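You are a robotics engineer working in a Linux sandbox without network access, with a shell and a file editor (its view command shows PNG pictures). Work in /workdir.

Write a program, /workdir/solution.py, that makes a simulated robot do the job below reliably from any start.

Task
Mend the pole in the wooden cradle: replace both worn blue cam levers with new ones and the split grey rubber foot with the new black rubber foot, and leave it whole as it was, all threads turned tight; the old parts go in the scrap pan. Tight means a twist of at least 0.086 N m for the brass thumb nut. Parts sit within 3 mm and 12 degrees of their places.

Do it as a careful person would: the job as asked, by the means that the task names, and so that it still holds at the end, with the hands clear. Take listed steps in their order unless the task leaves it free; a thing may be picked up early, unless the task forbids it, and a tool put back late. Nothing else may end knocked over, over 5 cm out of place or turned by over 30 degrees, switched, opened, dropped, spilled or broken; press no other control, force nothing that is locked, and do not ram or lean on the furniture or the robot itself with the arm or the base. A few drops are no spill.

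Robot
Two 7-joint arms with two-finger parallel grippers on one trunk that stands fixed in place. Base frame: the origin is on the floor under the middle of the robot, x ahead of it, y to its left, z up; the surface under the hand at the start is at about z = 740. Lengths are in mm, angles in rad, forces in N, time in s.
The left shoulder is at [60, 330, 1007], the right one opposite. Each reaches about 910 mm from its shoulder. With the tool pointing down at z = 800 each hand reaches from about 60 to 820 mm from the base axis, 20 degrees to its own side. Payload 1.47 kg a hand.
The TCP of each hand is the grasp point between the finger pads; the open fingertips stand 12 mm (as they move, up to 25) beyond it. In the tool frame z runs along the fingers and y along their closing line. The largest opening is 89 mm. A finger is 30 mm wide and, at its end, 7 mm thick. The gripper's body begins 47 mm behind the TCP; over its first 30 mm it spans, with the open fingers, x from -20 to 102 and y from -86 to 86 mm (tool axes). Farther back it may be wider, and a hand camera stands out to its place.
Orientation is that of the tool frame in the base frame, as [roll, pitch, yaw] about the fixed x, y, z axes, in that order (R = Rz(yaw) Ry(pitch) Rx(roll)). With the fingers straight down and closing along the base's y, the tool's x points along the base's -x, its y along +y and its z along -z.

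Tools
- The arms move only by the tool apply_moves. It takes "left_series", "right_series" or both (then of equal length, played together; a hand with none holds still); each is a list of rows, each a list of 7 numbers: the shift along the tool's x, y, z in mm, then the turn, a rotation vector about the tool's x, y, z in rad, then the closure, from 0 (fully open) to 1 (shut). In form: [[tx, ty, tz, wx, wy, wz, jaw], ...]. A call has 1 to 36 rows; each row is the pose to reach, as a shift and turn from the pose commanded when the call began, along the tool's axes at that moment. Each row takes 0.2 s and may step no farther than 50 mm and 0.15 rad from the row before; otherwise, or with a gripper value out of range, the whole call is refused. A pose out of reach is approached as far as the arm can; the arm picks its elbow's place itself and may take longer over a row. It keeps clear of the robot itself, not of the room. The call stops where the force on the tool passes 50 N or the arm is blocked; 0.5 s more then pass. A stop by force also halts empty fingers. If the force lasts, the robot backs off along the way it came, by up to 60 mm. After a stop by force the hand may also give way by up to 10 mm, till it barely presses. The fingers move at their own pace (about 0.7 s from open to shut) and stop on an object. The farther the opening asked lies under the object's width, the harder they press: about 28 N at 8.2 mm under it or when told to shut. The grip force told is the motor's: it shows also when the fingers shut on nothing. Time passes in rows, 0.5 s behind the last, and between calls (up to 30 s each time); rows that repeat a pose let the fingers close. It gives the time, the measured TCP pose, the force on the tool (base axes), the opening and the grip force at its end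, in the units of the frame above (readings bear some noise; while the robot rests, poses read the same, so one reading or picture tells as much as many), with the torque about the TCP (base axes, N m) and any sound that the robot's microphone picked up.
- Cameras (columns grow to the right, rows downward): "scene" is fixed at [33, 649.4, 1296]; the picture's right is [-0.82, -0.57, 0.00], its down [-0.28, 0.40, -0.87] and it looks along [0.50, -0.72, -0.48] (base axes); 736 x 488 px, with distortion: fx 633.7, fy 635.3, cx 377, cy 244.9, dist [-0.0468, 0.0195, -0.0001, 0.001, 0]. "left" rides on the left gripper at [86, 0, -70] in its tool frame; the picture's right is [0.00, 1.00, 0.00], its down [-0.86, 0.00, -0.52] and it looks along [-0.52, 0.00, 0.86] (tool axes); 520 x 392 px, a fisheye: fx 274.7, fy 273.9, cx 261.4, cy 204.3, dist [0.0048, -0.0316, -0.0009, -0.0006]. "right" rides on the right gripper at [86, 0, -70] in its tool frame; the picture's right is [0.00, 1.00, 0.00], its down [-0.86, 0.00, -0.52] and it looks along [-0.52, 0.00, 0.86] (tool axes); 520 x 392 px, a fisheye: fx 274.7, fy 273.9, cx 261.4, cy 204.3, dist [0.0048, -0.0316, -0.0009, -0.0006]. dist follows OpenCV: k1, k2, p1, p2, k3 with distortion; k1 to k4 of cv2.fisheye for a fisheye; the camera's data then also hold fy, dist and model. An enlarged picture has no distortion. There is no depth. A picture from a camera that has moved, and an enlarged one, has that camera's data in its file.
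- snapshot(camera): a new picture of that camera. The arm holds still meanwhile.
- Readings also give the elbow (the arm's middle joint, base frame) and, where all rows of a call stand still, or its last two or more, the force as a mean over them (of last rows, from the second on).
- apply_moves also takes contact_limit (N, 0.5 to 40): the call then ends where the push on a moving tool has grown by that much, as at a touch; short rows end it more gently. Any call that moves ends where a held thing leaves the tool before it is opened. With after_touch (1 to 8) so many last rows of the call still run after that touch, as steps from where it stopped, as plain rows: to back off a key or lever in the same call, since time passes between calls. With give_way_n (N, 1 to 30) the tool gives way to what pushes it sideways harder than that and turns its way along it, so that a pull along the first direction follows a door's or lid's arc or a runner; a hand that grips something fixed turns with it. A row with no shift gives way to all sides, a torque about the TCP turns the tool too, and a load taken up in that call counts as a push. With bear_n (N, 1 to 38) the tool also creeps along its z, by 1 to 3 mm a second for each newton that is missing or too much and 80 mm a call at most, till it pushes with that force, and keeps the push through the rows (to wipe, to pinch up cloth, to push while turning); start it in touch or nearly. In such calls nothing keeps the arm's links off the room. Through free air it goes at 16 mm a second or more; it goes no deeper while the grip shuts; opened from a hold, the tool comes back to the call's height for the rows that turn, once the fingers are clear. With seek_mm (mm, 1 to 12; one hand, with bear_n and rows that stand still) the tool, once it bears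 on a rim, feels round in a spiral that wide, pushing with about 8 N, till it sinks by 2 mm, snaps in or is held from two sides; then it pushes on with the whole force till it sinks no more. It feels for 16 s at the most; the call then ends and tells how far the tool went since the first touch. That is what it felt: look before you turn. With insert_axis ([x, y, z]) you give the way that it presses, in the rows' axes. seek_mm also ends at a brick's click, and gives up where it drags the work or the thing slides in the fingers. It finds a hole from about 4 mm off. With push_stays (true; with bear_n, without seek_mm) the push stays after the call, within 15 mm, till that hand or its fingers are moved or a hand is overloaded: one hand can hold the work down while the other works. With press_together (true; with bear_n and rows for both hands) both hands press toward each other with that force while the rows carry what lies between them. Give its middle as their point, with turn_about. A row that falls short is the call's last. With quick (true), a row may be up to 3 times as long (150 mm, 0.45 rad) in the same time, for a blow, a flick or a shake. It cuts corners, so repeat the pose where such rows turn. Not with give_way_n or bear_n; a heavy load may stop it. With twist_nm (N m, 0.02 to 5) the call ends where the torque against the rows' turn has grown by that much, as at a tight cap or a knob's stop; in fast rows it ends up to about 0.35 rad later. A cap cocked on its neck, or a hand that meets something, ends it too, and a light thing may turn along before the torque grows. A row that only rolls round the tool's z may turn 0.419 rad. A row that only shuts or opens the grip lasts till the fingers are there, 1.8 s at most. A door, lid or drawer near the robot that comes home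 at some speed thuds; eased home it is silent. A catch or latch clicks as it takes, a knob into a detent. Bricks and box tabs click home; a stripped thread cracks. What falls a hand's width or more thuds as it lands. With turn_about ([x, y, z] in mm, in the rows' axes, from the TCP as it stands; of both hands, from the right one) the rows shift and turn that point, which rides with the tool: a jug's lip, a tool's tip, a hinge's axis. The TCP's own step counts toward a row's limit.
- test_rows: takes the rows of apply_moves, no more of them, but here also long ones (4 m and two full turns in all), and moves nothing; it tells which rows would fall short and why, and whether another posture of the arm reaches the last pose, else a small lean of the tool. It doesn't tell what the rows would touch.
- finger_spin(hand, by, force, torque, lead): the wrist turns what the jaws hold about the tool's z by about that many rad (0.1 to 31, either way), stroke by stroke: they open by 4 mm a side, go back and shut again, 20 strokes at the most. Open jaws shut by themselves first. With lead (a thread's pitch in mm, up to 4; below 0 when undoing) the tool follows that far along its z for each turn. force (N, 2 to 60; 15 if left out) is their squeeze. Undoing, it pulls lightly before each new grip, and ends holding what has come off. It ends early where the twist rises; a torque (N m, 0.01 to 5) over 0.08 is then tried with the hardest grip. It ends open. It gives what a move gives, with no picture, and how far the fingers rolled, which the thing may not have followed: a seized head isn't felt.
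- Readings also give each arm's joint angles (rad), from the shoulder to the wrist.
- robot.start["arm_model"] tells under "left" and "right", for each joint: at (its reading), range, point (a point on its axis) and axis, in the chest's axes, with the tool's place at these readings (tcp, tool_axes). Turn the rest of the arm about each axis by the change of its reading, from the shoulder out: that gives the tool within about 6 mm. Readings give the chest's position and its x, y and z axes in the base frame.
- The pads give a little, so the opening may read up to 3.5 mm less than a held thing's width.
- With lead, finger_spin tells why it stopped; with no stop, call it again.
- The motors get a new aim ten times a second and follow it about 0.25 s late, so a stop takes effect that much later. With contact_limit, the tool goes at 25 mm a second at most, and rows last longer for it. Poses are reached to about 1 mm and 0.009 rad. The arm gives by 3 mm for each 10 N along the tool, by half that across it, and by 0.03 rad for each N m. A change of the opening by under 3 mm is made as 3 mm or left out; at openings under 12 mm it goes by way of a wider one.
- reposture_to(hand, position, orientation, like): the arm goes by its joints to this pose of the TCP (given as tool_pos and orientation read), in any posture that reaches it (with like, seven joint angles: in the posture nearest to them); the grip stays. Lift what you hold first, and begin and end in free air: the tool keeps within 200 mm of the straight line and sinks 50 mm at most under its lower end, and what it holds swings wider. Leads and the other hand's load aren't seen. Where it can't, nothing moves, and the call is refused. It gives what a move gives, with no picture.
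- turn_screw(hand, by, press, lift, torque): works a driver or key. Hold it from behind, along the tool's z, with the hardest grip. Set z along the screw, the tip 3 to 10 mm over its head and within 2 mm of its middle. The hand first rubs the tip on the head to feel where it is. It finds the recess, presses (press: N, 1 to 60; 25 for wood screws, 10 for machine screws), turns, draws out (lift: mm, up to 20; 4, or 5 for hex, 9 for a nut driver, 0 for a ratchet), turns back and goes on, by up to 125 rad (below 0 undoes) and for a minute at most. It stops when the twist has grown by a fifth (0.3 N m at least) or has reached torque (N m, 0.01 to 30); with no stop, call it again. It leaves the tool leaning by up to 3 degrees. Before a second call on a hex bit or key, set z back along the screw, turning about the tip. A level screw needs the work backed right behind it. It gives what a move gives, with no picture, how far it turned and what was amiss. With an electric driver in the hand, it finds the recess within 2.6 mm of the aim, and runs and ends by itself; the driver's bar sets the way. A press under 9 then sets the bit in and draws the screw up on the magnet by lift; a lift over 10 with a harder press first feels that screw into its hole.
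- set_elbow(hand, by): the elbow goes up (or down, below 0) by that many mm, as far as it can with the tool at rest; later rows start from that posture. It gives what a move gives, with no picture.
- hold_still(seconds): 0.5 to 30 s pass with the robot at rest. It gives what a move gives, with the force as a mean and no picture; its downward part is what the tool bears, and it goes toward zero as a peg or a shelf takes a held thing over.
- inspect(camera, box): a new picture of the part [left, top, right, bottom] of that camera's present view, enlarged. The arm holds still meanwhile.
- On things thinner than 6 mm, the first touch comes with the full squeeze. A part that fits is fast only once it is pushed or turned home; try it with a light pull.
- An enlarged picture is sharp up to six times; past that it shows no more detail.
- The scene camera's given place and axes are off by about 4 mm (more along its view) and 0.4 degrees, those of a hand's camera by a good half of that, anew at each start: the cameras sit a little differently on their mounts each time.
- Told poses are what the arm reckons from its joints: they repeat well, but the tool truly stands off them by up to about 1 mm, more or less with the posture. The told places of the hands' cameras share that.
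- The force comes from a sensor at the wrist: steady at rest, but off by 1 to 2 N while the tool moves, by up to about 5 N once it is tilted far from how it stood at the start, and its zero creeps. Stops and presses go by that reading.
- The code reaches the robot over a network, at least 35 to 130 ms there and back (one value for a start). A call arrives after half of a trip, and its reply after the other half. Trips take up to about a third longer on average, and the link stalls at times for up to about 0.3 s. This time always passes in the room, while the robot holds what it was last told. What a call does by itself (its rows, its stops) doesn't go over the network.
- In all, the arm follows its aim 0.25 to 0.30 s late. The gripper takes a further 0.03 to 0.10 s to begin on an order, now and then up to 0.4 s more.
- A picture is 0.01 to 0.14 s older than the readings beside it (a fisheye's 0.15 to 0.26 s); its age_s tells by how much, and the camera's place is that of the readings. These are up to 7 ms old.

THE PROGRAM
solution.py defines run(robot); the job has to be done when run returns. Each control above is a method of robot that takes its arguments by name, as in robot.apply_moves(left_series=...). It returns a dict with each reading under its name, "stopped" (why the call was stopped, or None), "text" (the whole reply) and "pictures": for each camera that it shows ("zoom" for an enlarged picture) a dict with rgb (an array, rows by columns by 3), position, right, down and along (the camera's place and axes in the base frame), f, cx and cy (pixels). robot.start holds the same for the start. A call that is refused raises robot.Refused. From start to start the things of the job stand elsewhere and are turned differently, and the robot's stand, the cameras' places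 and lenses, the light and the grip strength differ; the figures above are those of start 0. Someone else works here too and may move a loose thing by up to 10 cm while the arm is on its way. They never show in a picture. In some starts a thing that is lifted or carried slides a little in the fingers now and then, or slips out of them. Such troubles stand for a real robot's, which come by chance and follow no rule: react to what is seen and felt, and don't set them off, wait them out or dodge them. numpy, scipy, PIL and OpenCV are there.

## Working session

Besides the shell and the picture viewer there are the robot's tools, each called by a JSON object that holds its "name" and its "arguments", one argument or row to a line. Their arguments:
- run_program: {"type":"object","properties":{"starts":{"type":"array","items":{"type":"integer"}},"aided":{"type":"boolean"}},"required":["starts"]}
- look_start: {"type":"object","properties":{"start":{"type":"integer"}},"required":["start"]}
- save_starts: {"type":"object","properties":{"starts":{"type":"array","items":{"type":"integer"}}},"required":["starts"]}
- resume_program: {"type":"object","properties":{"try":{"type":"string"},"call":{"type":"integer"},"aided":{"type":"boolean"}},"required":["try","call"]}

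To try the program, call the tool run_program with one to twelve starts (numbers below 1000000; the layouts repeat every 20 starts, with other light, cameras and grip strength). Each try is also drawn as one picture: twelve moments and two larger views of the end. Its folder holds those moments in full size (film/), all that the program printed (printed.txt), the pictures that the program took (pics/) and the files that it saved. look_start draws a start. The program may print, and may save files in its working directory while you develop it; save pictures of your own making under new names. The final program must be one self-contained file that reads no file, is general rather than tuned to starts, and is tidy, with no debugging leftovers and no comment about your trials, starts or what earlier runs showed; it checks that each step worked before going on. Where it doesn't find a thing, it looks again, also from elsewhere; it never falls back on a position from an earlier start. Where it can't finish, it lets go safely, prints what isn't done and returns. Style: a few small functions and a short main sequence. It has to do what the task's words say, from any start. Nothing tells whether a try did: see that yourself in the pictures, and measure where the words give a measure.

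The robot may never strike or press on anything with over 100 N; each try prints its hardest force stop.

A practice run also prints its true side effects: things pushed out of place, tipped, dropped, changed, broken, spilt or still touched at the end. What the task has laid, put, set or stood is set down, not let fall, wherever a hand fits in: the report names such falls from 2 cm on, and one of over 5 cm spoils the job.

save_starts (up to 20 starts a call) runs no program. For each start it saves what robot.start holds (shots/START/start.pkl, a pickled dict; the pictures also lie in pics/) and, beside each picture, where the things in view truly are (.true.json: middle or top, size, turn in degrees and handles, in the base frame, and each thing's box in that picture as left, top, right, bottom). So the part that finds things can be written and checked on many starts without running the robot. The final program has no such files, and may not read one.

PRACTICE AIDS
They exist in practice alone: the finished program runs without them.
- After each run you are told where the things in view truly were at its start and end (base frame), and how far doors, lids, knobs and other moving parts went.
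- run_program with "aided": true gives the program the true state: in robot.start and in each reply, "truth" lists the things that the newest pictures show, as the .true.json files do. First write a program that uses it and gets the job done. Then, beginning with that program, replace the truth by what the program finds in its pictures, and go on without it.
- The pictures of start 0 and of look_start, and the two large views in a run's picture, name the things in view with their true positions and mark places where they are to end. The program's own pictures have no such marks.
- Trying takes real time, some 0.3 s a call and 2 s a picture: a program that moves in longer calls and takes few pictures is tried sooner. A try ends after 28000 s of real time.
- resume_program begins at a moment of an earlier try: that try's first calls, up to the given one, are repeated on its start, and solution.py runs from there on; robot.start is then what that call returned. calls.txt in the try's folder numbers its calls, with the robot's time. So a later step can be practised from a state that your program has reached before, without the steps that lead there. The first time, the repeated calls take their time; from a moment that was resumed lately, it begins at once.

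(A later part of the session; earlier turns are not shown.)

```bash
        self.robot, self.side, self.reply = robot, side, robot.start
        self.sign = 1 if side == 'left' else -1
        self.shoulder = np.array(robot.start['arm_model'][side]['point'][0]) + robot.start['chest position']
        self.home = self.shoulder + [240, 120 * self.sign, 0]
        self.lens, self.lens_pose, self.mount = robot.start['pictures'][side], (self.pos, self.axes), np.zeros(6)
        self.pole = None                # the pole's frame as this arm's camera sees it
        self.safe = TABLE + 140         # the height at which the hand clears the work
        self.opening, self.load = JAWS, None
        self.aim_from_readings()

    def read(self, name):
        return np.array(self.reply[f'{self.side}_{name}'], float)

    @property
    def pos(self):
        return self.read('tool_pos')

    @property
    def axes(self):
        return Rotation.from_euler('xyz', self.read('orientation')).as_matrix()

    def aim_from_readings(self):
        wrist = self.sign * (self.read('joint angles')[6] + 2.6)
        self.aim, self.aim_axes = self.pos, self.axes
        self.yaw, self.lean = wrist + wrap(bearing(self.axes[:, 1]) - np.pi / 2 - wrist), 0.0

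    def wrist_yaw(self, yaw):
        """The same direction as yaw, within the wrist's range."""
        return 2.6 * self.sign + wrap(yaw - 2.6 * self.sign)

    def reaches(self, points, margin=0.0):
        return np.linalg.norm((points - self.shoulder)[..., :2], axis=-1) < REACH - margin

    def within_reach(self, point):
        """The point itself, or the nearest one that the hand reaches."""
        return point + max(0.0, 1 - REACH / apart(point, self.shoulder)) * at_height(self.shoulder - point, 0)

    def follow(self, poses, **limits):
        """Play poses (position, yaw, lean, opening), a row each. True if a limit ended the call early."""
        rows = [[*(self.aim_axes.T @ (pos - self.aim)),
                 *Rotation.from_matrix(self.aim_axes.T @ tool_axes(yaw, lean)).as_rotvec(), 1 - opening / JAWS]
                for pos, yaw, lean, opening in poses]
        self.reply = self.robot.apply_moves(**{self.side + '_series': np.array(rows).tolist()}, **limits)
        log_move(self, poses, limits)
        start, (self.aim, self.yaw, self.lean, self.opening) = self.aim, poses[-1]
        way, self.aim_axes, stopped = self.aim - start, tool_axes(self.yaw, self.lean), bool(self.reply['stopped'])
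        if stopped and 'contact_limit' in limits and way @ way > 0.01:
            self.aim = start + way * ((self.pos - start) @ way) / (way @ way)
        elif stopped and 'twist_nm' in limits:
            self.yaw += wrap(bearing(self.axes[:, 1]) - np.pi / 2 - self.yaw)
            self.aim_axes = tool_axes(self.yaw, self.lean)
        elif stopped or 'out of reach' in self.reply['text']:
            self.aim_from_readings()
        if self.load and (self.read('opening') < self.load / 2 or stopped and not limits):
            self.load = None
            raise Slipped
        return stopped

    def move(self, pos=None, yaw=None, lean=None, opening=None, step=35.0, twist=0.14, rest=0, **limits):
        """Go straight to a pose, by step and twist a row, and rest there for some rows."""
        start = np.r_[self.aim, self.yaw, self.lean]
        end = np.r_[self.aim if pos is None else pos, self.yaw if yaw is None else yaw,
                    self.lean if lean is None else lean]
        opening, way = self.opening if opening is None else opening, end - start
        count = int(np.ceil(max(np.linalg.norm(way[:3]) / step, np.linalg.norm(way[3:]) / twist, 1)))
        poses = [(q[:3], q[3], q[4], opening) for q in [*np.linspace(start, end, count + 1)[1:], *[end] * rest]]
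        per_call = 36 if abs(way[3]) < 3 else int(2.9 / twist)
        return any(self.follow(poses[i:i + per_call], **limits) for i in range(0, len(poses), per_call))

    def trim(self):
        """At rest in free air the arm stands at its aim, give or take its friction: correct the aim's drift."""
        drift = Rotation.from_matrix(self.axes @ self.aim_axes.T).as_rotvec()
        self.aim_axes = Rotation.from_rotvec(0.2 * drift).as_matrix() @ self.aim_axes
        self.aim = (self.aim + self.pos) / 2

    def rise(self):
        if self.aim[2] < self.safe - 2:
            self.move(at_height(self.aim, self.safe), step=20)

    def travel(self, point, yaw=None, opening=None):
        """Go over the work to above point (or to point, if it is higher)."""
        self.rise()
        point = at_height(point, max(point[2], self.safe))
        if not self.reaches(point, -20):
            raise Trouble(f'the {self.side} hand cannot reach {point.round()}')
        if self.move(point, None if yaw is None else self.wrist_yaw(yaw), 0.0, opening, rest=2):
            raise Trouble(f'the {self.side} arm was stopped on its way')
        self.trim()

    def park(self):
        self.travel(self.home, self.sign * np.pi / 2)

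    def get_ready(self):
        """Go home in a posture that leaves the wrist free to turn."""
        self.yaw, self.aim, self.aim_axes = self.sign * np.pi / 2, self.home, tool_axes(self.sign * np.pi / 2)
        self.reply = self.robot.reposture_to(hand=self.side, position=self.aim.tolist(), like=POSTURE,
                                             orientation=Rotation.from_matrix(self.aim_axes).as_euler('xyz').tolist())

    def settle(self, point):
        """Come down to a point in free air, and again with the miss allowed for, until it is hit."""
        for _ in range(3):
            self.move(point, step=12, rest=1)
            if apart(self.pos, point) < 0.4:
                return
            self.aim = at_height(self.aim + 0.8 * (self.pos - point), self.aim[2])
            self.move(point + 6 * UP)
        self.move(point, step=12, rest=1)

    def lower(self, z, force=2.0):
        """Feel down to the height z. True if something was touched on the way."""
        return self.move(at_height(self.aim, z), step=1.5, contact_limit=force)

    def grip(self):
        self.move(opening=0.0, rest=1)
        return float(self.read('opening'))

    def release(self, opening):
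        self.load = None
        self.move(opening=opening, rest=1)

    def face(self, point, yaw, above=0.0, opening=None):
        """Bring the camera to where it looks steeply down on point, clear of the fingers."""
        z = max(self.safe, point[2] + above)
        aside = CAMERA[0] - 0.27 * (z + CAMERA[1] - point[2])
        self.travel(self.within_reach(at_height(point, z) - aside * tool_axes(yaw)[:, 0]), yaw, opening)

    def snapshot(self):
        return View(self.robot.snapshot(camera=self.side)['pictures'][self.side], self.axes, self.mount)

    def close_up(self, point, half):
        """An enlarged picture of what lies within half of point."""
        then_pos, then_axes = self.lens_pose
        view = View(self.lens, then_axes, self.mount)
        point = then_pos + then_axes @ self.axes.T @ (point - self.pos)
        size = np.array(self.lens['rgb'].shape[1::-1])
        span = np.clip(self.lens['f'] * half / np.linalg.norm(point - view.eye), 40, size[1] / 2 - 1)
        middle = np.clip(view.pixels(point)[0], span, size - span)
        reply = self.robot.inspect(camera=self.side, box=[int(v) for v in (*(middle - span), *(middle + span))])
        return log_view(self, View(reply['pictures']['zoom'], self.axes, self.mount))
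EOF
cat > d_job.py <<'EOF'


# ---------------------------------------------------------------- the pole and the cameras

def wide_views(left, right):
    """Pictures of the whole bench: those of the start, then new ones from several places."""
    for arm in (left, right):
        yield View(arm.lens, arm.lens_pose[1], arm.mount)
    for y in (150, 400, -100):
        left.travel(np.array([420, y, TABLE + 330]), 0.3)
        yield left.snapshot()


def pair_of_nuts(view, middle):
    """The tops of the two nuts near middle, the one toward the foot first, or None."""
    plan = Plan(view, middle, 100, 0.35)
    rings = [(s, p) for s, p in plan.peaks(plan.ring_scores(NUT_RING), 6, 10) if s > 0.3]
    if not plan.blue().any():
        return None
    levers = plan.points[plan.blue()].mean(0)
    pairs = [(sa + sb, a, b) for sa, a in rings for sb, b in rings
             if abs(apart(a, b) - STUD_SPACING) < 8 and 8 < apart(levers, a + (b - a) * 0.5) < 40 and apart(levers, b) < apart(levers, a)]
    if not pairs:
        return None
    _, a, b = max(pairs, key=lambda pair: pair[0])
    log('nuts', _, a, b, levers)
    return view.eye + (np.array([a, b]) - view.eye) * STUD_SPACING / apart(a, b)


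def find_nuts(left, right):
    """Find the blue levers from afar, and the nuts on them from close by."""
    for view in wide_views(left, right):
        plan = Plan(view, np.array([500, 80, TABLE + 60]), 400, 2)
        area, middle = plan.peaks(cv2.blur(plan.blue().astype(np.float32), (65, 65)) * 130 ** 2)[0]
        if area < 150:
            continue
        middle = plan.points[plan.blue() & (np.linalg.norm(plan.points - middle, axis=2) < 100)].mean(0) + 10 * UP
        for yaw in (0.4, 1.6):
            left.face(middle, yaw, above=130)
            nuts = pair_of_nuts(left.close_up(middle, 95), middle)
            if nuts is not None:
                return nuts
    raise Trouble('the pole was not found')


def solve_mount(sightings, nuts, height_known):
    """The camera's mount and the nuts' tops that agree best with the sightings (view, nut, pixel)."""
    def tops(x):
        return np.column_stack([x[6:10].reshape(2, 2), [x[10]] * 2])

    def misses(x):
        seen = [(View(view.picture, view.tool, x[:6]).pixels(tops(x)[nut])[0] - pixel) * 1000 / view.picture['f']
                for view, nut, pixel in sightings]
        return np.r_[np.ravel(seen), x[:3] / 3, x[3:6] / 0.005, (x[10] - nuts[0, 2]) / (0.05 if height_known else 10)]

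    fit = least_squares(misses, np.r_[np.zeros(6), nuts[:, :2].ravel(), nuts[0, 2]], loss='soft_l1', x_scale='jac')
    log('mount', fit.x[:3], fit.x[3:6] * 1000, tops(fit.x).ravel(), 'rms', fit.fun[:-7].std(), np.abs(fit.fun[:-7]).max())
    return fit.x[:6], tops(fit.x)


def calibrate(arm, nuts, height_known):
    """Look at the nuts from all round, to find both them and how the camera sits on the hand."""
    arm.safe, sightings = nuts[0, 2] + 55, []
    for count, yaw in enumerate((0.4, 1.6, 2.8, 4.0, 3.4, 2.2, 1.0)):
        arm.travel(arm.within_reach(nuts.mean(0)), arm.sign * yaw, JAWS)
        view = arm.close_up(nuts.mean(0), 54)
        rings = [find_ring(view, nut, NUT_RING, 10) for nut in nuts]
        sightings += [(view, i, view.pixels(ring)[0]) for i, ring in enumerate(rings) if ring is not None]
        if len(sightings) >= 4:
            arm.mount, found = solve_mount(sightings, nuts, height_known)
            nuts = np.array([at_height(p, nuts[0, 2]) for p in found]) if height_known else found
        if len(sightings) >= 7:
            arm.pole = Pole(nuts)
            return sightings, nuts
    raise Trouble(f'the {arm.side} camera does not make out the nuts')


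def free_spots(arm, wishes, room, users):
    """For each wished place, the nearest bare spot of the board with room about it that all users reach."""
    middle = np.mean(wishes, 0)
    arm.face(middle, arm.pole.heading - np.pi / 2 + 0.3 * arm.sign, above=190)
    plan = Plan(arm.snapshot(), middle, 240, 2)
    across, along, _ = arm.pole.local(plan.points).transpose(2, 0, 1)
    bare = (np.abs(slopes(plan.level)).max(2) < 0.07) & plan.seen & (across > -130) & (across < 0)
    _, labels = cv2.connectedComponents(bare.astype(np.uint8), connectivity=4)
    bare &= labels == np.bincount(labels[bare], minlength=1).argmax()
    free = cv2.distanceTransform(bare.astype(np.uint8), cv2.DIST_L2, 5) * plan.grain > room
    for user in users:
        free &= user.reaches(plan.points, 30)
    log_image('free', plan, bare, free)
    spots = []
    for wish in wishes:
        if not free.any():
            raise Trouble('there is no room on the board to put a part down')
        spots.append(plan.points[free][np.linalg.norm(plan.points[free] - wish, axis=1).argmin()])
        free &= np.linalg.norm(plan.points - spots[-1], axis=2) > 2 * room
    return spots


def survey(left, right):
    """Find the pole and calibrate both cameras. One touch on the board settles all heights."""
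    sightings, nuts = calibrate(left, find_nuts(left, right), False)
    spot, = free_spots(left, [left.pole.at(-65, 40, BOARD)], 25, [left])
    left.travel(spot, np.pi / 2, 0.0)
    left.move(spot + (FINGERTIP + 14) * UP)
    if not left.lower(spot[2] + FINGERTIP - 12, 3.0):
        raise Trouble('the board is not where it was seen')
    nuts[:, 2] = left.pos[2] - FINGERTIP - BOARD
    left.mount, nuts = solve_mount(sightings, nuts, True)
    left.pole, left.safe = Pole(nuts), nuts[0, 2] + 55
    left.park()
    calibrate(right, nuts, True)
    right.park()


# ---------------------------------------------------------------- loose parts

class Part:
    """A loose part and where it was last known to be."""

    def __init__(self, name, shape, place):
        self.name, self.shape, self.place = name, shape, place


def look_for(arm, part):
    """Where the part lies, as (view, origin, axes): first where it was left, then all round."""
    pole = arm.pole
    attitudes = [turn('z', a) for a in np.arange(0, 2 * np.pi, 0.1 if part.shape is not NUT else 7)]
    yaw = pole.heading - (np.pi if part.shape is NEW_FOOT else 0)

    def off_the_pole(points):
        return np.abs(pole.local(points)[..., 0] - 15) > 25

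    def candidates():
        yield part.place
        for shift in ((0, 0), (0, 140), (0, -140), (-110, 0), (110, 0)):
            middle = part.place + pole.axes @ [*shift, 0]
            arm.face(middle, yaw, above=190)
            score, place, _ = part.shape.match(arm.snapshot(), middle, attitudes, 125, 1.0, off_the_pole)
            log('wide', part.name, score, place)
            if score > 0.55:
                yield place

    for place in candidates():
        arm.face(place, yaw)
        view = arm.close_up(place, part.shape.radius + 8)
        score, origin, axes = part.shape.refine(view, *part.shape.match(view, place, attitudes, 14, 0.7)[1:])
        log('close', part.name, score, origin, bearing(axes[:, 1]))
        if score > 0.6:
            return view, origin, axes
    raise Trouble(f'the {part.name} was not found')


def ring_from_two_sides(arm, view, guess, radii):
    """The ring near guess, by view and by a second look from farther off, or None."""
    first = find_ring(view, guess, radii, 4)
    if first is None:
        return None
    arm.travel(arm.within_reach(first + 10 * arm.axes[:, 0]))
    other = arm.close_up(first, 20)
    second = find_ring(other, first, radii, 6)
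    return None if second is None else crossing([(view, first), (other, second)])


def take(arm, part):
    """Find the part and pick it up. Gives its origin in the tool's frame."""
    for _ in range(4):
        view, origin, axes = look_for(arm, part)
        part.place, heading = origin, bearing(axes[:, 1])
        if part.shape is NEW_FOOT:
            point, yaw, width, opening = origin + axes @ [0, -5, 18.5], heading + np.pi, 17.0, 45
        else:
            radii, top = (NUT_RING, 6.0) if part.shape is NUT else (LEVER_RING, 4.5)
            ring = ring_from_two_sides(arm, view, origin + top * UP, radii)
            if ring is None:
                continue
            origin = ring - top * UP
            if part.shape is NUT:
                point, yaw, width, opening = ring + 17.5 * UP, STROKE[1], 15.5, 28
            else:
                point, yaw, width, opening = origin + axes @ PADDLE + 29.8 * UP, heading, 5.5, 24
        log('take', part.name, origin, point, yaw)
        arm.travel(point, yaw, opening)
        arm.settle(point + 12 * UP)
        if not arm.lower(point[2], 3.0) and abs(arm.grip() - width) < 3:
            arm.load, held = width, arm.axes.T @ (origin - arm.pos)
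            arm.move(arm.aim + 14 * UP, step=3)
            return held
        arm.release(opening)
    raise Trouble(f'the {part.name} could not be picked up')


def set_down(arm, point, yaw, held, drop, opening):
    """Put the carried thing down with its point held (tool frame) on point, feeling for the last drop mm."""
    target = point - tool_axes(yaw) @ held
    arm.travel(target, yaw)
    arm.move(target + drop * UP, step=15)
    if not arm.lower(target[2] - drop):
        raise Trouble('nothing was felt under the part in the hand')
    arm.release(opening)
    arm.rise()


def find_pan(arm):
    """The middle of the scrap pan's rim."""
    for shift in ((0, 0), (-120, 0), (0, -140), (120, 0), (0, 140)):
        middle = arm.pole.at(*np.add(PAN_SIDE, (*shift, 0)))
        arm.face(middle, arm.pole.heading - np.pi, above=230)
        plan = Plan(arm.snapshot(), middle, 260, 2)
        score, pan = plan.peaks(plan.ring_scores([63]))[0]
        log('pan', score, pan)
        if score > 0.55:
            return pan
    raise Trouble('the scrap pan was not found')


def scrap(arm, held, aside, opening):
    """Lay the carried thing in the pan, aside mm from its middle."""
    pan = find_pan(arm)
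    set_down(arm, pan + arm.pole.axes @ [aside, 0, -34], arm.pole.heading - np.pi, held, 28, opening)


# ---------------------------------------------------------------- nuts

def measure_nut(arm, guess):
    """The top of the nut under the hand, seen from both ends of a stroke."""
    sightings = []
    for yaw in sorted(STROKE, key=lambda y: abs(y - arm.yaw)) + [np.mean(STROKE)]:
        arm.move(yaw=yaw, twist=0.4, rest=2)
        view = arm.close_up(guess, 18)
        ring = find_ring(view, guess, NUT_RING, 8)
        sightings += [] if ring is None else [(view, ring)]
        if len(sightings) == 2:
            log('nut top', crossing(sightings), crossing(sightings) - arm.pole.origin)
            return crossing(sightings)
    raise Trouble('a nut is not on its stud')


def spin_nut(arm, top, rise):
    """Turn the nut whose top is at top, stroke by stroke, till it should have risen (or sunk) by rise."""
    start, end = STROKE if rise > 0 else STROKE[::-1]
    lead = PITCH * (end - start) / (2 * np.pi) * UP
    for count in range(int(np.ceil(rise / lead[2]))):
        point = top + 17.3 * UP + count * lead
        arm.move(point, start, opening=26, twist=0.4, rest=1)
        poses = [(point + share * lead, start + share * (end - start), 0, 0) for share in (0, *np.linspace(0, 1, 8), 1, 1)]
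        arm.follow(poses + [(point + lead, end, 0, 26)])


def unscrew(arm, index):
    """Run a nut up its thread till it rises no more, and lift it off. Gives its underside in the tool's frame."""
    seat = arm.pole.stud(index)
    arm.travel(seat, STROKE[1], 26)
    top = measure_nut(arm, seat)
    arm.settle(top + 29 * UP)
    if arm.lower(top[2] + 17.3, 3.0):
        raise Trouble('the fingers do not get round the nut')
    for _ in range(6):
        last, to_go = top, seat[2] + THREAD - top[2]
        spin_nut(arm, top, max(to_go, 0.6))
        top = measure_nut(arm, top + max(to_go, 0) * UP)
        if top[2] - seat[2] > THREAD - 1 and top[2] - last[2] < 0.3:
            arm.move(top + 17.3 * UP, rest=1)
            arm.load = arm.grip()
            held = arm.axes.T @ (top - 12 * UP - arm.pos)
            arm.move(arm.aim + 9 * UP, step=1)
            return held
    raise Trouble('a nut does not come loose')


def tighten(arm, top):
    """Turn the nut slowly until two fresh grips in a row meet the twist asked for."""
    stops = 0
    for _ in range(12):
        arm.move(top + 17.3 * UP, STROKE[1], opening=26, twist=0.4, rest=1)
        arm.grip()
        stopped = arm.move(yaw=STROKE[0], twist=0.07, twist_nm=1.3 * TIGHT)
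        log('tighten', stopped, STROKE[1] - arm.yaw, arm.read('wrist_torque'), arm.reply.get('heard'))
        stops = stops + 1 if stopped else 0
        arm.release(26)
        if stops == 2:
            return
    raise Trouble('a nut does not turn tight')


def put_over_stud(arm, index, yaw, held, radii, thickness, sink):
    """Lower the held ring (its top at held, tool frame) until the stud has entered it by sink."""
    tip = arm.pole.stud(index, STUD_TOP)
    for _ in range(5):
        hover = tip + (thickness + 10) * UP - tool_axes(yaw) @ (held + [10, 0, 0])
        arm.travel(hover, yaw)
        arm.move(hover, step=12, rest=2)
        view = arm.close_up(hover + tool_axes(yaw) @ (held + [5, 0, 8]), 22)
        stud, ring = find_ring(view, tip, STUD_RING, 4), find_ring(view, arm.pos + arm.axes @ held, radii, 7)
        if stud is None or ring is None:
            continue
        held, tip = arm.axes.T @ (ring - arm.pos), stud
        level = tip + thickness * UP - arm.axes @ held
        arm.move(level + 8 * UP)
        arm.settle(level + 2 * UP)
        arm.lower(level[2] - sink - 3, 3.0)
        depth = level[2] - arm.pos[2]
        log('over stud', held, 'miss', arm.pos - level, 'depth', depth, arm.read('ft_force'))
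        if depth > sink - 1.2:
            return tip
        arm.move(arm.aim + (max(depth, 0) + 4) * UP, step=3)
    raise Trouble('a part does not go over its stud')


def screw_on(arm, nut, index):
    held = take(arm, nut)
    tip = put_over_stud(arm, index, STROKE[1], held - 6 * UP, NUT_RING, 12, 3)
    arm.release(26)
    seat = at_height(tip, arm.pole.origin[2])
    top = measure_nut(arm, seat + THREAD * UP)
    spin_nut(arm, top, seat[2] + 1.0 - top[2])
    tighten(arm, measure_nut(arm, seat + 0.7 * UP))
    if abs(measure_nut(arm, seat)[2] - seat[2]) > 1.0:
        raise Trouble('a nut is tight but not down on its lever')
    arm.rise()


# ---------------------------------------------------------------- levers

def hold_pole(arm, place, yaw, widths):
    """Take hold of the pole at a place on its axis."""
    point = arm.pole.at(*place) + 18 * UP
    arm.travel(point, yaw, 45)
    arm.settle(point + 22 * UP)
    if arm.lower(point[2], 4.0) or not widths[0] < arm.grip() < widths[1]:
        raise Trouble(f'the {arm.side} hand gets no hold of the pole')


def lever_on_stud(arm, shape, index, sag):
    """The lever on a stud as (score, origin, axes)."""
    eye = arm.pole.stud(index, LUG + 4.5)
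    arm.face(eye + 18 * arm.pole.axes[:, 1], arm.pole.heading)
    view = arm.close_up(eye + 18 * arm.pole.axes[:, 1], 45)
    attitudes = [arm.pole.axes @ turn('z', a) @ turn('x', -sag) for a in np.arange(-0.4, 1.2, 0.03)]
    fit = shape.match(view, eye, attitudes, 4, 0.35)
    log('on stud', fit[0], fit[1] - eye, wrap(bearing(fit[2][:, 1]) - arm.pole.heading))
    return fit


def pull_off_lever(arm, index):
    """Lift the old lever off its stud. Gives the middle of its underside in the tool's frame."""
    for _ in range(4):
        score, origin, axes = lever_on_stud(arm, OLD_LEVER, index, LEVER_SAG)
        if score < 0.5:
            continue
        paddle = origin + axes @ (PADDLE + 13.5 * UP)
        arm.travel(paddle, bearing(axes[:, 1]), 24)
        arm.settle(paddle + (FINGERTIP + 4) * UP)
        if arm.lower(paddle[2] + FINGERTIP - 8):
            arm.move(arm.aim + UP)
        if abs(arm.grip() - 5.5) < 2:
            arm.load, held, start = 5.5, arm.axes.T @ (origin + axes @ [2, 18, -9] - arm.pos), arm.aim
            if not arm.move(start + 22 * UP, step=1.5, contact_limit=8):
                arm.rise()
                return held
            arm.move(start, step=3)
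        arm.release(24)
    raise Trouble('an old lever does not come off its stud')


def scrap_lever(left, right, index):
    """The left hand lifts an old lever off while the right holds the pole, and hands it on by the board."""
    spot, = free_spots(left, [left.pole.at(-70, -100, BOARD)], 30, [left, right])
    left.travel(left.pole.stud(index) + 60 * left.pole.axes[:, 1], left.pole.heading)
    hold_pole(right, np.add(FOOT_SEAT, (0, -6, 0)), right.pole.heading, (19, 26))
    held = pull_off_lever(left, index)
    right.release(45)
    right.park()
    set_down(left, spot, left.pole.heading, held, 10, 20)
    left.park()
    held = take(right, Part('old lever', OLD_LEVER, spot + right.pole.axes @ [0, -18, 4.5]))
    scrap(right, held + [-18, 0, 4.5], -30 + 24 * index, 14)
    right.park()


def fit_lever(arm, lever, index):
    held = take(arm, lever)
    put_over_stud(arm, index, arm.pole.heading + LEVER_SHUT, held - 4.5 * UP, LEVER_RING, 9, STUD_TOP - LUG)
    arm.release(14)
    arm.rise()
    lever_on_stud(arm, NEW_LEVER, index, LEVER_SAG)


# ---------------------------------------------------------------- foot

def strain(right, left, direction, way, limit):
    """Move the right hand along the pole by way, or up to a force, the left bearing what would shift the board."""
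    start, start_left, heard = right.pos, left.aim, ''
    zero, zero_left = right.read('ft_force'), left.read('ft_force')
    for _ in range(60):
        right.move(right.aim + 3 * direction, rest=1)
        force, gone = (zero - right.read('ft_force')) @ direction, (right.pos - start) @ direction
        heard += str(right.reply.get('heard', ''))
        log('strain', force, gone, heard, (left.read('ft_force') - zero_left) @ direction, left.pos - start_left, right.read('opening'))
        if gone > way or force > limit or 'snap' in heard:
            break
        if force > 10 or apart(left.aim, start_left) > 1:
            left.move(rest=1)
            surplus = force - (left.read('ft_force') - zero_left) @ direction
            left.move(start_left if force < 5 else left.aim - 3 * direction * (surplus > 10), step=6)
    while apart(right.aim, right.pos) > 3 or apart(left.aim, start_left) > 1:
        for arm, end in ((right, right.pos), (left, start_left)):
            slack = (end - arm.aim) @ direction
            arm.move(arm.aim + np.clip(slack, -6, 6) * direction)
    return heard


def change_foot(left, right):
    heading, along = right.pole.heading, right.pole.axes[:, 1]
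    hold_pole(left, TUBE_GRIP, left.pole.heading, (15, 22))
    hold_pole(right, np.add(FOOT_SEAT, (0, -6, 0)), heading - np.pi, (19, 26))
    seat = right.pos
    strain(right, left, -along, 36, 44)
    if (seat - right.pos) @ along < 33:
        raise Trouble('the old foot does not come off')
    right.load = 17
    left.release(45)
    left.park()
    scrap(right, np.array([6, 0, 29.5]), 26, 32)
    held = take(right, Part('new foot', NEW_FOOT, right.pole.at(*FOOT_REST)))
    hold_pole(left, TUBE_GRIP, left.pole.heading, (15, 22))
    home = right.pole.at(*FOOT_SEAT) - tool_axes(heading - np.pi) @ held
    right.travel(home - 38 * along, heading - np.pi)
    right.settle(home - 38 * along)
    right.close_up(right.pos + right.axes @ held + 20 * along, 45)
    right.move(home - 6 * along, step=2, contact_limit=5)
    heard = strain(right, left, along, 30, 44)
    log('foot', right.pos - home, heard)
    for arm in (right, left):
        arm.release(45)
        arm.park()


# ---------------------------------------------------------------- the job

def run(robot):
    left, right = Arm(robot, 'left'), Arm(robot, 'right')
    left.get_ready()
    right.get_ready()
    survey(left, right)
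    pole, nuts = left.pole, []
    for index, spot in enumerate(free_spots(left, [pole.at(-70, 35, BOARD), pole.at(-70, 100, BOARD)], 25, [left])):
        set_down(left, spot, STROKE[1], unscrew(left, index), 8, 26)
        nuts.append(Part('nut', NUT, spot + 6 * UP))
    for index in (0, 1):
        scrap_lever(left, right, index)
    for index in (0, 1):
        fit_lever(left, Part('new lever', NEW_LEVER, pole.at(*LEVER_PEGS[index])), index)
    for index in (0, 1):
        screw_on(left, nuts[index], index)
    change_foot(left, right)
EOF
cat > z_debug.py <<'EOF'


import pickle, atexit
_LOG, _VIEWS, _T = open('log.txt', 'w', buffering=1), [], [0, 0]
def _f(x):
    if isinstance(x, (float, np.floating)): return f'{x:.2f}'
    if isinstance(x, np.ndarray): return '[' + ' '.join(f'{v:.1f}' for v in x.ravel()) + ']'
    return str(x)
def log(*a): print(f'{_T[0]:6.1f} v{len(_VIEWS) - 1}', *map(_f, a), file=_LOG)
def log_move(arm, poses, limits):
    r = arm.reply; _T[0] = r['t']
    print(f"{r['t']:6.1f}   ~{arm.side[0]}", _f(arm.pos), 'e', _f(arm.pos - poses[-1][0]), 'y', _f(float(poses[-1][1])), 'F', _f(arm.read('ft_force')), 'op', r[arm.side + '_opening'], len(poses), (r['stopped'] or '')[:90], r.get('heard', ''), file=_LOG)
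    if r.get('heard') or (r['stopped'] and not limits) or 'out of reach' in r['text']: log('EVENT', arm.side, arm.pos, r.get('heard'), r['stopped'], 'out of reach' in r['text'])
def log_view(arm, view):
    _VIEWS.append(dict(side=arm.side, tool=view.tool, pos=arm.pos, mount=arm.mount, pic={k: v for k, v in view.picture.items() if k != 'rgb'}, jpg=cv2.imencode('.png', np.asarray(view.picture['rgb'], np.uint8)[:, :, ::-1])[1]))
    return view
def log_image(name, plan, a, b):
    im = np.clip(np.exp(plan.level) - 12, 0, 255).astype(np.uint8)[:, :, ::-1].copy(); im[a, 0] = 200; im[b, 2] = 255
    cv2.imwrite(f'{name}_{int(_T[0])}.png', im)
_snap = Arm.snapshot
Arm.snapshot = lambda self: log_view(self, _snap(self))
_run = run
def run(robot):
    try: _run(robot)
    finally: pickle.dump(_VIEWS, open('views.pkl', 'wb'))
EOF
cat > ../mk.sh <<'EOF'
cd /workdir/src && cat a_core.py b_vision.py c_arm.py d_job.py z_debug.py $1 > ../solution.py && python3 -c "import ast;ast.parse(open('../solution.py').read())"
EOF
rm b2_shapes.py; sh ../mk.sh; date
```

```text
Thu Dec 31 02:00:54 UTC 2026
```

{"name": "run_program", "arguments": {
  "starts": [0]
}}

```text
start 0: the program ran to its end; ended at 1011 s after 567 calls; force stops 0; side effects: none; picture: runs/014_start0/film.png
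truly, at the start (base frame, mm): white cam lever middle [410.0, 228.0, 770.0], turned -90.0 degrees; white cam lever middle [410.0, 128.0, 770.0], turned -90.0 degrees; brass thumb nut middle [486.0, 20.0, 805.0], turned -90.0 degrees; brass thumb nut middle [486.0, -55.0, 805.0], turned -90.0 degrees; black rubber foot middle [408.0, -90.0, 767.0], turned -90.0 degrees; worn blue cam lever middle [488.0, 38.0, 799.0], turned -90.0 degrees; worn blue cam lever middle [488.0, -37.0, 799.0], turned -90.0 degrees; split grey rubber foot middle [508.0, -184.0, 787.0], turned 180.0 degrees; scrap pan middle [507.0, -390.0, 773.0], turned 86.0 degrees; teal hire pole middle [500.0, 135.0, 793.0], turned -90.0 degrees; pole service board middle [458.0, 40.0, 769.0], turned -90.0 degrees
truly, at the end (base frame, mm): white cam lever middle [489.0, 37.0, 799.0], turned -92.0 degrees; white cam lever middle [490.0, -38.0, 799.0], turned -93.0 degrees; brass thumb nut middle [487.0, 19.0, 805.0], turned 124.0 degrees; brass thumb nut middle [487.0, -56.0, 805.0], turned -20.0 degrees; black rubber foot middle [509.0, -185.0, 787.0], turned -180.0 degrees; worn blue cam lever middle [503.0, -389.0, 768.0], turned 97.0 degrees; worn blue cam lever middle [479.0, -388.0, 768.0], turned 94.0 degrees; split grey rubber foot middle [533.0, -390.0, 769.0], turned 161.0 degrees; scrap pan middle [508.0, -390.0, 773.0], turned 86.0 degrees; green hiking shorts middle [529.0, -642.0, 773.0], its own corners (two of the hem, then the upper outer ends) [[482.0, -632.0, 741.0], [487.0, -749.0, 741.0], [596.0, -764.0, 745.0], [622.0, -615.0, 743.0]], the middle of its top edge [551.0, -719.0, 741.0], 19% lying open; teal hire pole middle [501.0, 134.0, 793.0], turned -90.0 degrees
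```

```bash
cd /workdir; grep -v '~' runs/014_start0/log.txt | cut -c1-150 | tail -70
```

```text
 568.6 v37 ring 2.90 score 0.86 share 0.96 off [0.4 -0.1 0.0]
 570.8 v38 ring 2.90 score 0.85 share 1.00 off [-0.1 0.2 0.0]
 570.8 v38 take new lever [408.4 208.8 765.1] [417.3 245.0 794.9] 1.45
 583.9 v39 ring 1.50 score 0.88 share 1.00 off [-0.3 -0.5 0.0]
 583.9 v39 ring 2.90 score 0.64 share 0.96 off [0.2 -0.1 0.0]
 589.4 v39 over stud [37.0 4.1 25.1] miss [-0.1 -0.0 -16.7] depth 16.66 [-1.1 0.1 0.9]
 592.9 v40 on stud 0.84 [0.0 -0.7 0.0] -0.07
 595.5 v41 close nut 0.90 [416.3 -20.5 760.1] 1.53
 595.5 v41 ring 2.73 score 0.89 share 1.00 off [-0.2 -0.3 0.0]
 597.0 v42 ring 2.73 score 0.98 share 1.00 off [0.2 0.1 0.0]
 597.0 v42 take nut [416.2 -20.9 760.5] [416.2 -20.9 784.0] 2.80
 616.4 v43 ring 1.50 score 0.98 share 1.00 off [-1.5 -0.4 0.0]
 616.4 v43 ring 2.73 score 0.95 share 1.00 off [-0.2 -0.4 0.0]
 623.6 v43 over stud [-0.4 0.7 17.3] miss [0.8 -0.3 -3.1] depth 3.09 [0.0 0.2 1.1]
 625.9 v44 ring 2.73 score 0.94 share 1.00 off [1.4 -0.4 0.0]
 628.4 v45 ring 2.73 score 0.96 share 1.00 off [1.3 -0.4 0.0]
 628.4 v45 nut top [486.5 -56.4 815.1] [-0.2 -0.8 5.0]
 702.2 v46 ring 2.73 score 0.90 share 1.00 off [1.4 -1.1 0.0]
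 704.7 v47 ring 2.73 score 0.89 share 1.00 off [1.2 -1.2 0.0]
 704.7 v47 nut top [486.4 -57.2 810.9] [-0.2 -1.6 0.8]
 714.7 v47 tighten False 2.50 [-0.0 -0.1 0.0] None
 727.2 v47 tighten True 2.49 [-0.0 -0.2 -0.0] None
 732.7 v47 tighten True 0.03 [-0.1 -0.1 -0.1] None
 735.0 v48 ring 2.73 score 0.88 share 0.97 off [1.6 -0.9 0.0]
 737.5 v49 ring 2.73 score 0.89 share 0.97 off [2.0 -0.5 0.0]
 737.5 v49 nut top [486.8 -56.8 810.3] [0.2 -1.1 0.2]
 741.5 v50 close nut 0.92 [416.3 42.5 760.1] 1.57
 741.5 v50 ring 2.73 score 0.88 share 0.99 off [0.0 -0.2 0.0]
 743.0 v51 ring 2.73 score 0.99 share 1.00 off [0.3 0.2 0.0]
 743.0 v51 take nut [416.5 42.1 760.8] [416.5 42.1 784.3] 2.80
 757.2 v52 ring 1.50 score 0.98 share 1.00 off [-1.5 -0.7 0.0]
 757.2 v52 ring 2.73 score 0.93 share 1.00 off [-0.3 -0.8 0.0]
 764.2 v52 over stud [0.0 0.9 17.2] miss [0.8 -0.8 -2.6] depth 2.65 [0.1 0.4 1.1]
 766.5 v53 ring 2.73 score 0.93 share 1.00 off [1.0 -0.7 0.0]
 769.0 v54 ring 2.73 score 0.95 share 1.00 off [1.2 -0.0 0.0]
 769.0 v54 nut top [486.3 18.2 815.2] [-0.4 73.9 5.1]
 843.1 v55 ring 2.73 score 0.89 share 1.00 off [1.4 -0.7 0.0]
 845.5 v56 ring 2.73 score 0.88 share 1.00 off [1.5 -0.5 0.0]
 845.5 v56 nut top [486.7 18.0 810.7] [0.1 73.7 0.6]
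 855.5 v56 tighten False 2.50 [-0.1 -0.2 0.0] None
 868.1 v56 tighten True 2.49 [0.0 -0.3 -0.1] None
 873.5 v56 tighten True 0.01 [-0.1 -0.2 -0.1] None
 875.8 v57 ring 2.73 score 0.88 share 0.97 off [1.8 -0.9 0.0]
 878.2 v58 ring 2.73 score 0.90 share 0.97 off [1.8 -0.6 0.0]
 878.2 v58 nut top [487.0 17.9 810.1] [0.4 73.6 0.0]
 906.4 v58 strain 3.40 0.90  0.00 [-0.3 0.1 0.5] [22.6]
 907.4 v58 strain 6.70 1.00  0.00 [-0.3 0.1 0.5] [22.6]
 908.3 v58 strain 11.70 1.10  0.00 [-0.3 0.1 0.5] [22.6]
 911.1 v58 strain 14.60 1.10  4.30 [-0.2 -0.8 0.6] [22.6]
 913.8 v58 EVENT right [510.2 -204.9 804.5] pop None False
 913.8 v58 strain 0.30 15.40 pop 8.30 [-0.3 -0.7 0.7] [22.6]
 916.7 v58 strain 0.40 17.80 pop -3.00 [-0.2 0.9 0.5] [22.6]
 917.7 v58 strain 0.50 20.60 pop -3.00 [-0.2 0.9 0.5] [22.6]
 918.6 v58 strain 0.10 23.90 pop -3.00 [-0.2 0.9 0.5] [22.6]
 919.6 v58 strain 0.20 27.50 pop -3.00 [-0.2 0.9 0.5] [22.6]
 920.6 v58 strain 0.20 30.10 pop -3.00 [-0.2 0.9 0.5] [22.6]
 921.6 v58 strain 0.30 32.60 pop -3.00 [-0.2 0.9 0.5] [22.6]
 922.5 v58 strain 0.30 35.80 pop -3.00 [-0.2 0.9 0.5] [22.6]
 923.5 v58 strain 0.30 39.10 pop -3.00 [-0.2 0.9 0.5] [22.6]
 933.4 v59 pan 0.96 [508.7 -389.4 790.1]
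 946.7 v60 close new foot 0.91 [409.6 -90.8 765.6] 1.57
 946.7 v60 take new foot [409.6 -90.8 765.6] [409.6 -95.8 784.1] 4.71
 987.2 v61 strain 0.30 2.30  0.00 [-0.2 -0.1 0.0] [22.6]
 988.2 v61 strain 3.30 3.00  0.00 [-0.2 -0.1 0.0] [22.6]
 989.2 v61 strain 5.40 4.40  0.00 [-0.2 -0.1 0.0] [22.6]
 990.2 v61 strain 10.10 4.60  0.00 [-0.2 -0.1 0.0] [22.6]
 992.9 v61 strain 13.60 4.80  4.70 [-0.2 2.0 -0.1] [22.6]
 995.6 v61 EVENT right [509.0 -187.8 806.3] snap None False
 995.6 v61 strain 17.00 5.90 snap 4.60 [-0.2 2.0 -0.1] [22.6]
 998.7 v61 foot [0.8 -0.8 -0.2] snap
```

```bash
cd /workdir; ls runs | tail -3; grep -v '~' runs/014_start0/log.txt | grep -v ' ring ' | cut -c1-150 | head -58
```

```text
013_start7
013_start8
014_start0
   7.5 v0 nuts 1.78 [483.3 -56.1 810.0] [483.3 18.8 810.0] [485.3 -4.9 810.0]
  12.1 v2 mount [-0.4 -0.9 -0.3] [-1.1 -1.0 0.2] [486.8 -56.6 806.4 487.0 20.7 806.4] rms 0.16 0.23
  15.0 v3 mount [-0.5 -0.8 0.1] [-0.4 -0.5 0.1] [486.8 -56.6 806.1 486.8 20.6 806.1] rms 0.27 0.45
  17.9 v4 mount [-1.0 -0.6 0.2] [0.4 -0.4 0.2] [486.7 -56.4 806.7 486.7 20.4 806.7] rms 0.45 0.92
  31.7 v5 mount [-2.6 -0.6 -0.8] [0.1 -0.7 0.2] [486.6 -55.6 810.1 486.7 19.7 810.1] rms 0.42 0.88
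  44.1 v7 mount [1.0 2.4 0.7] [0.2 1.8 -0.5] [487.4 -54.7 810.1 487.6 19.8 810.1] rms 0.16 0.29
  47.0 v8 mount [1.1 2.2 0.8] [-1.8 1.5 -0.4] [487.3 -54.6 810.1 487.5 19.9 810.1] rms 0.41 0.78
  49.9 v9 mount [1.1 2.0 0.9] [-2.2 1.3 -0.6] [487.3 -54.5 810.1 487.4 19.9 810.1] rms 0.54 1.00
  66.6 v12 nut top [486.7 -55.4 810.4] [0.1 0.2 0.3]
 161.9 v14 nut top [486.2 -56.4 814.9] [-0.4 -0.8 4.8]
 175.5 v16 nut top [485.8 -57.3 815.0] [-0.8 -1.6 4.9]
 197.3 v18 nut top [486.6 17.9 810.1] [-0.0 73.5 -0.0]
 294.3 v20 nut top [486.1 17.7 815.1] [-0.5 73.3 5.0]
 308.5 v22 nut top [486.1 17.5 815.1] [-0.6 73.1 5.0]
 348.3 v24 on stud 0.94 [0.7 -1.0 0.0] -0.07
 394.1 v25 close old lever 0.72 [415.7 -170.5 758.6] 1.59
 396.4 v26 take old lever [414.9 -171.4 759.8] [418.5 -134.3 789.6] 1.59
 417.7 v27 pan 0.83 [508.7 -387.4 790.1]
 457.8 v29 on stud 0.92 [0.0 -1.1 0.0] -0.07
 499.8 v30 close old lever 0.69 [416.8 -170.0 758.6] 1.59
 502.0 v31 take old lever [416.1 -170.8 760.2] [419.7 -133.7 790.0] 1.59
 519.8 v32 pan 0.83 [508.7 -389.4 790.1]
 536.0 v33 close new lever 0.88 [408.2 109.1 764.6] 1.47
 538.2 v34 take new lever [408.3 108.8 765.9] [416.5 145.1 795.7] 1.47
 561.3 v35 over stud [38.2 4.1 25.0] miss [0.0 -0.1 -16.2] depth 16.15 [-1.0 0.4 1.1]
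 564.9 v36 on stud 0.81 [-0.4 -1.0 0.0] -0.10
 568.6 v37 close new lever 0.87 [408.1 209.0 764.6] 1.45
 570.8 v38 take new lever [408.4 208.8 765.1] [417.3 245.0 794.9] 1.45
 589.4 v39 over stud [37.0 4.1 25.1] miss [-0.1 -0.0 -16.7] depth 16.66 [-1.1 0.1 0.9]
 592.9 v40 on stud 0.84 [0.0 -0.7 0.0] -0.07
 595.5 v41 close nut 0.90 [416.3 -20.5 760.1] 1.53
 597.0 v42 take nut [416.2 -20.9 760.5] [416.2 -20.9 784.0] 2.80
 623.6 v43 over stud [-0.4 0.7 17.3] miss [0.8 -0.3 -3.1] depth 3.09 [0.0 0.2 1.1]
 628.4 v45 nut top [486.5 -56.4 815.1] [-0.2 -0.8 5.0]
 704.7 v47 nut top [486.4 -57.2 810.9] [-0.2 -1.6 0.8]
 714.7 v47 tighten False 2.50 [-0.0 -0.1 0.0] None
 727.2 v47 tighten True 2.49 [-0.0 -0.2 -0.0] None
 732.7 v47 tighten True 0.03 [-0.1 -0.1 -0.1] None
 737.5 v49 nut top [486.8 -56.8 810.3] [0.2 -1.1 0.2]
 741.5 v50 close nut 0.92 [416.3 42.5 760.1] 1.57
 743.0 v51 take nut [416.5 42.1 760.8] [416.5 42.1 784.3] 2.80
 764.2 v52 over stud [0.0 0.9 17.2] miss [0.8 -0.8 -2.6] depth 2.65 [0.1 0.4 1.1]
 769.0 v54 nut top [486.3 18.2 815.2] [-0.4 73.9 5.1]
 845.5 v56 nut top [486.7 18.0 810.7] [0.1 73.7 0.6]
 855.5 v56 tighten False 2.50 [-0.1 -0.2 0.0] None
 868.1 v56 tighten True 2.49 [0.0 -0.3 -0.1] None
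 873.5 v56 tighten True 0.01 [-0.1 -0.2 -0.1] None
 878.2 v58 nut top [487.0 17.9 810.1] [0.4 73.6 0.0]
 906.4 v58 strain 3.40 0.90  0.00 [-0.3 0.1 0.5] [22.6]
 907.4 v58 strain 6.70 1.00  0.00 [-0.3 0.1 0.5] [22.6]
 908.3 v58 strain 11.70 1.10  0.00 [-0.3 0.1 0.5] [22.6]
 911.1 v58 strain 14.60 1.10  4.30 [-0.2 -0.8 0.6] [22.6]
 913.8 v58 EVENT right [510.2 -204.9 804.5] pop None False
 913.8 v58 strain 0.30 15.40 pop 8.30 [-0.3 -0.7 0.7] [22.6]
 916.7 v58 strain 0.40 17.80 pop -3.00 [-0.2 0.9 0.5] [22.6]
 917.7 v58 strain 0.50 20.60 pop -3.00 [-0.2 0.9 0.5] [22.6]
 918.6 v58 strain 0.10 23.90 pop -3.00 [-0.2 0.9 0.5] [22.6]
 919.6 v58 strain 0.20 27.50 pop -3.00 [-0.2 0.9 0.5] [22.6]
```

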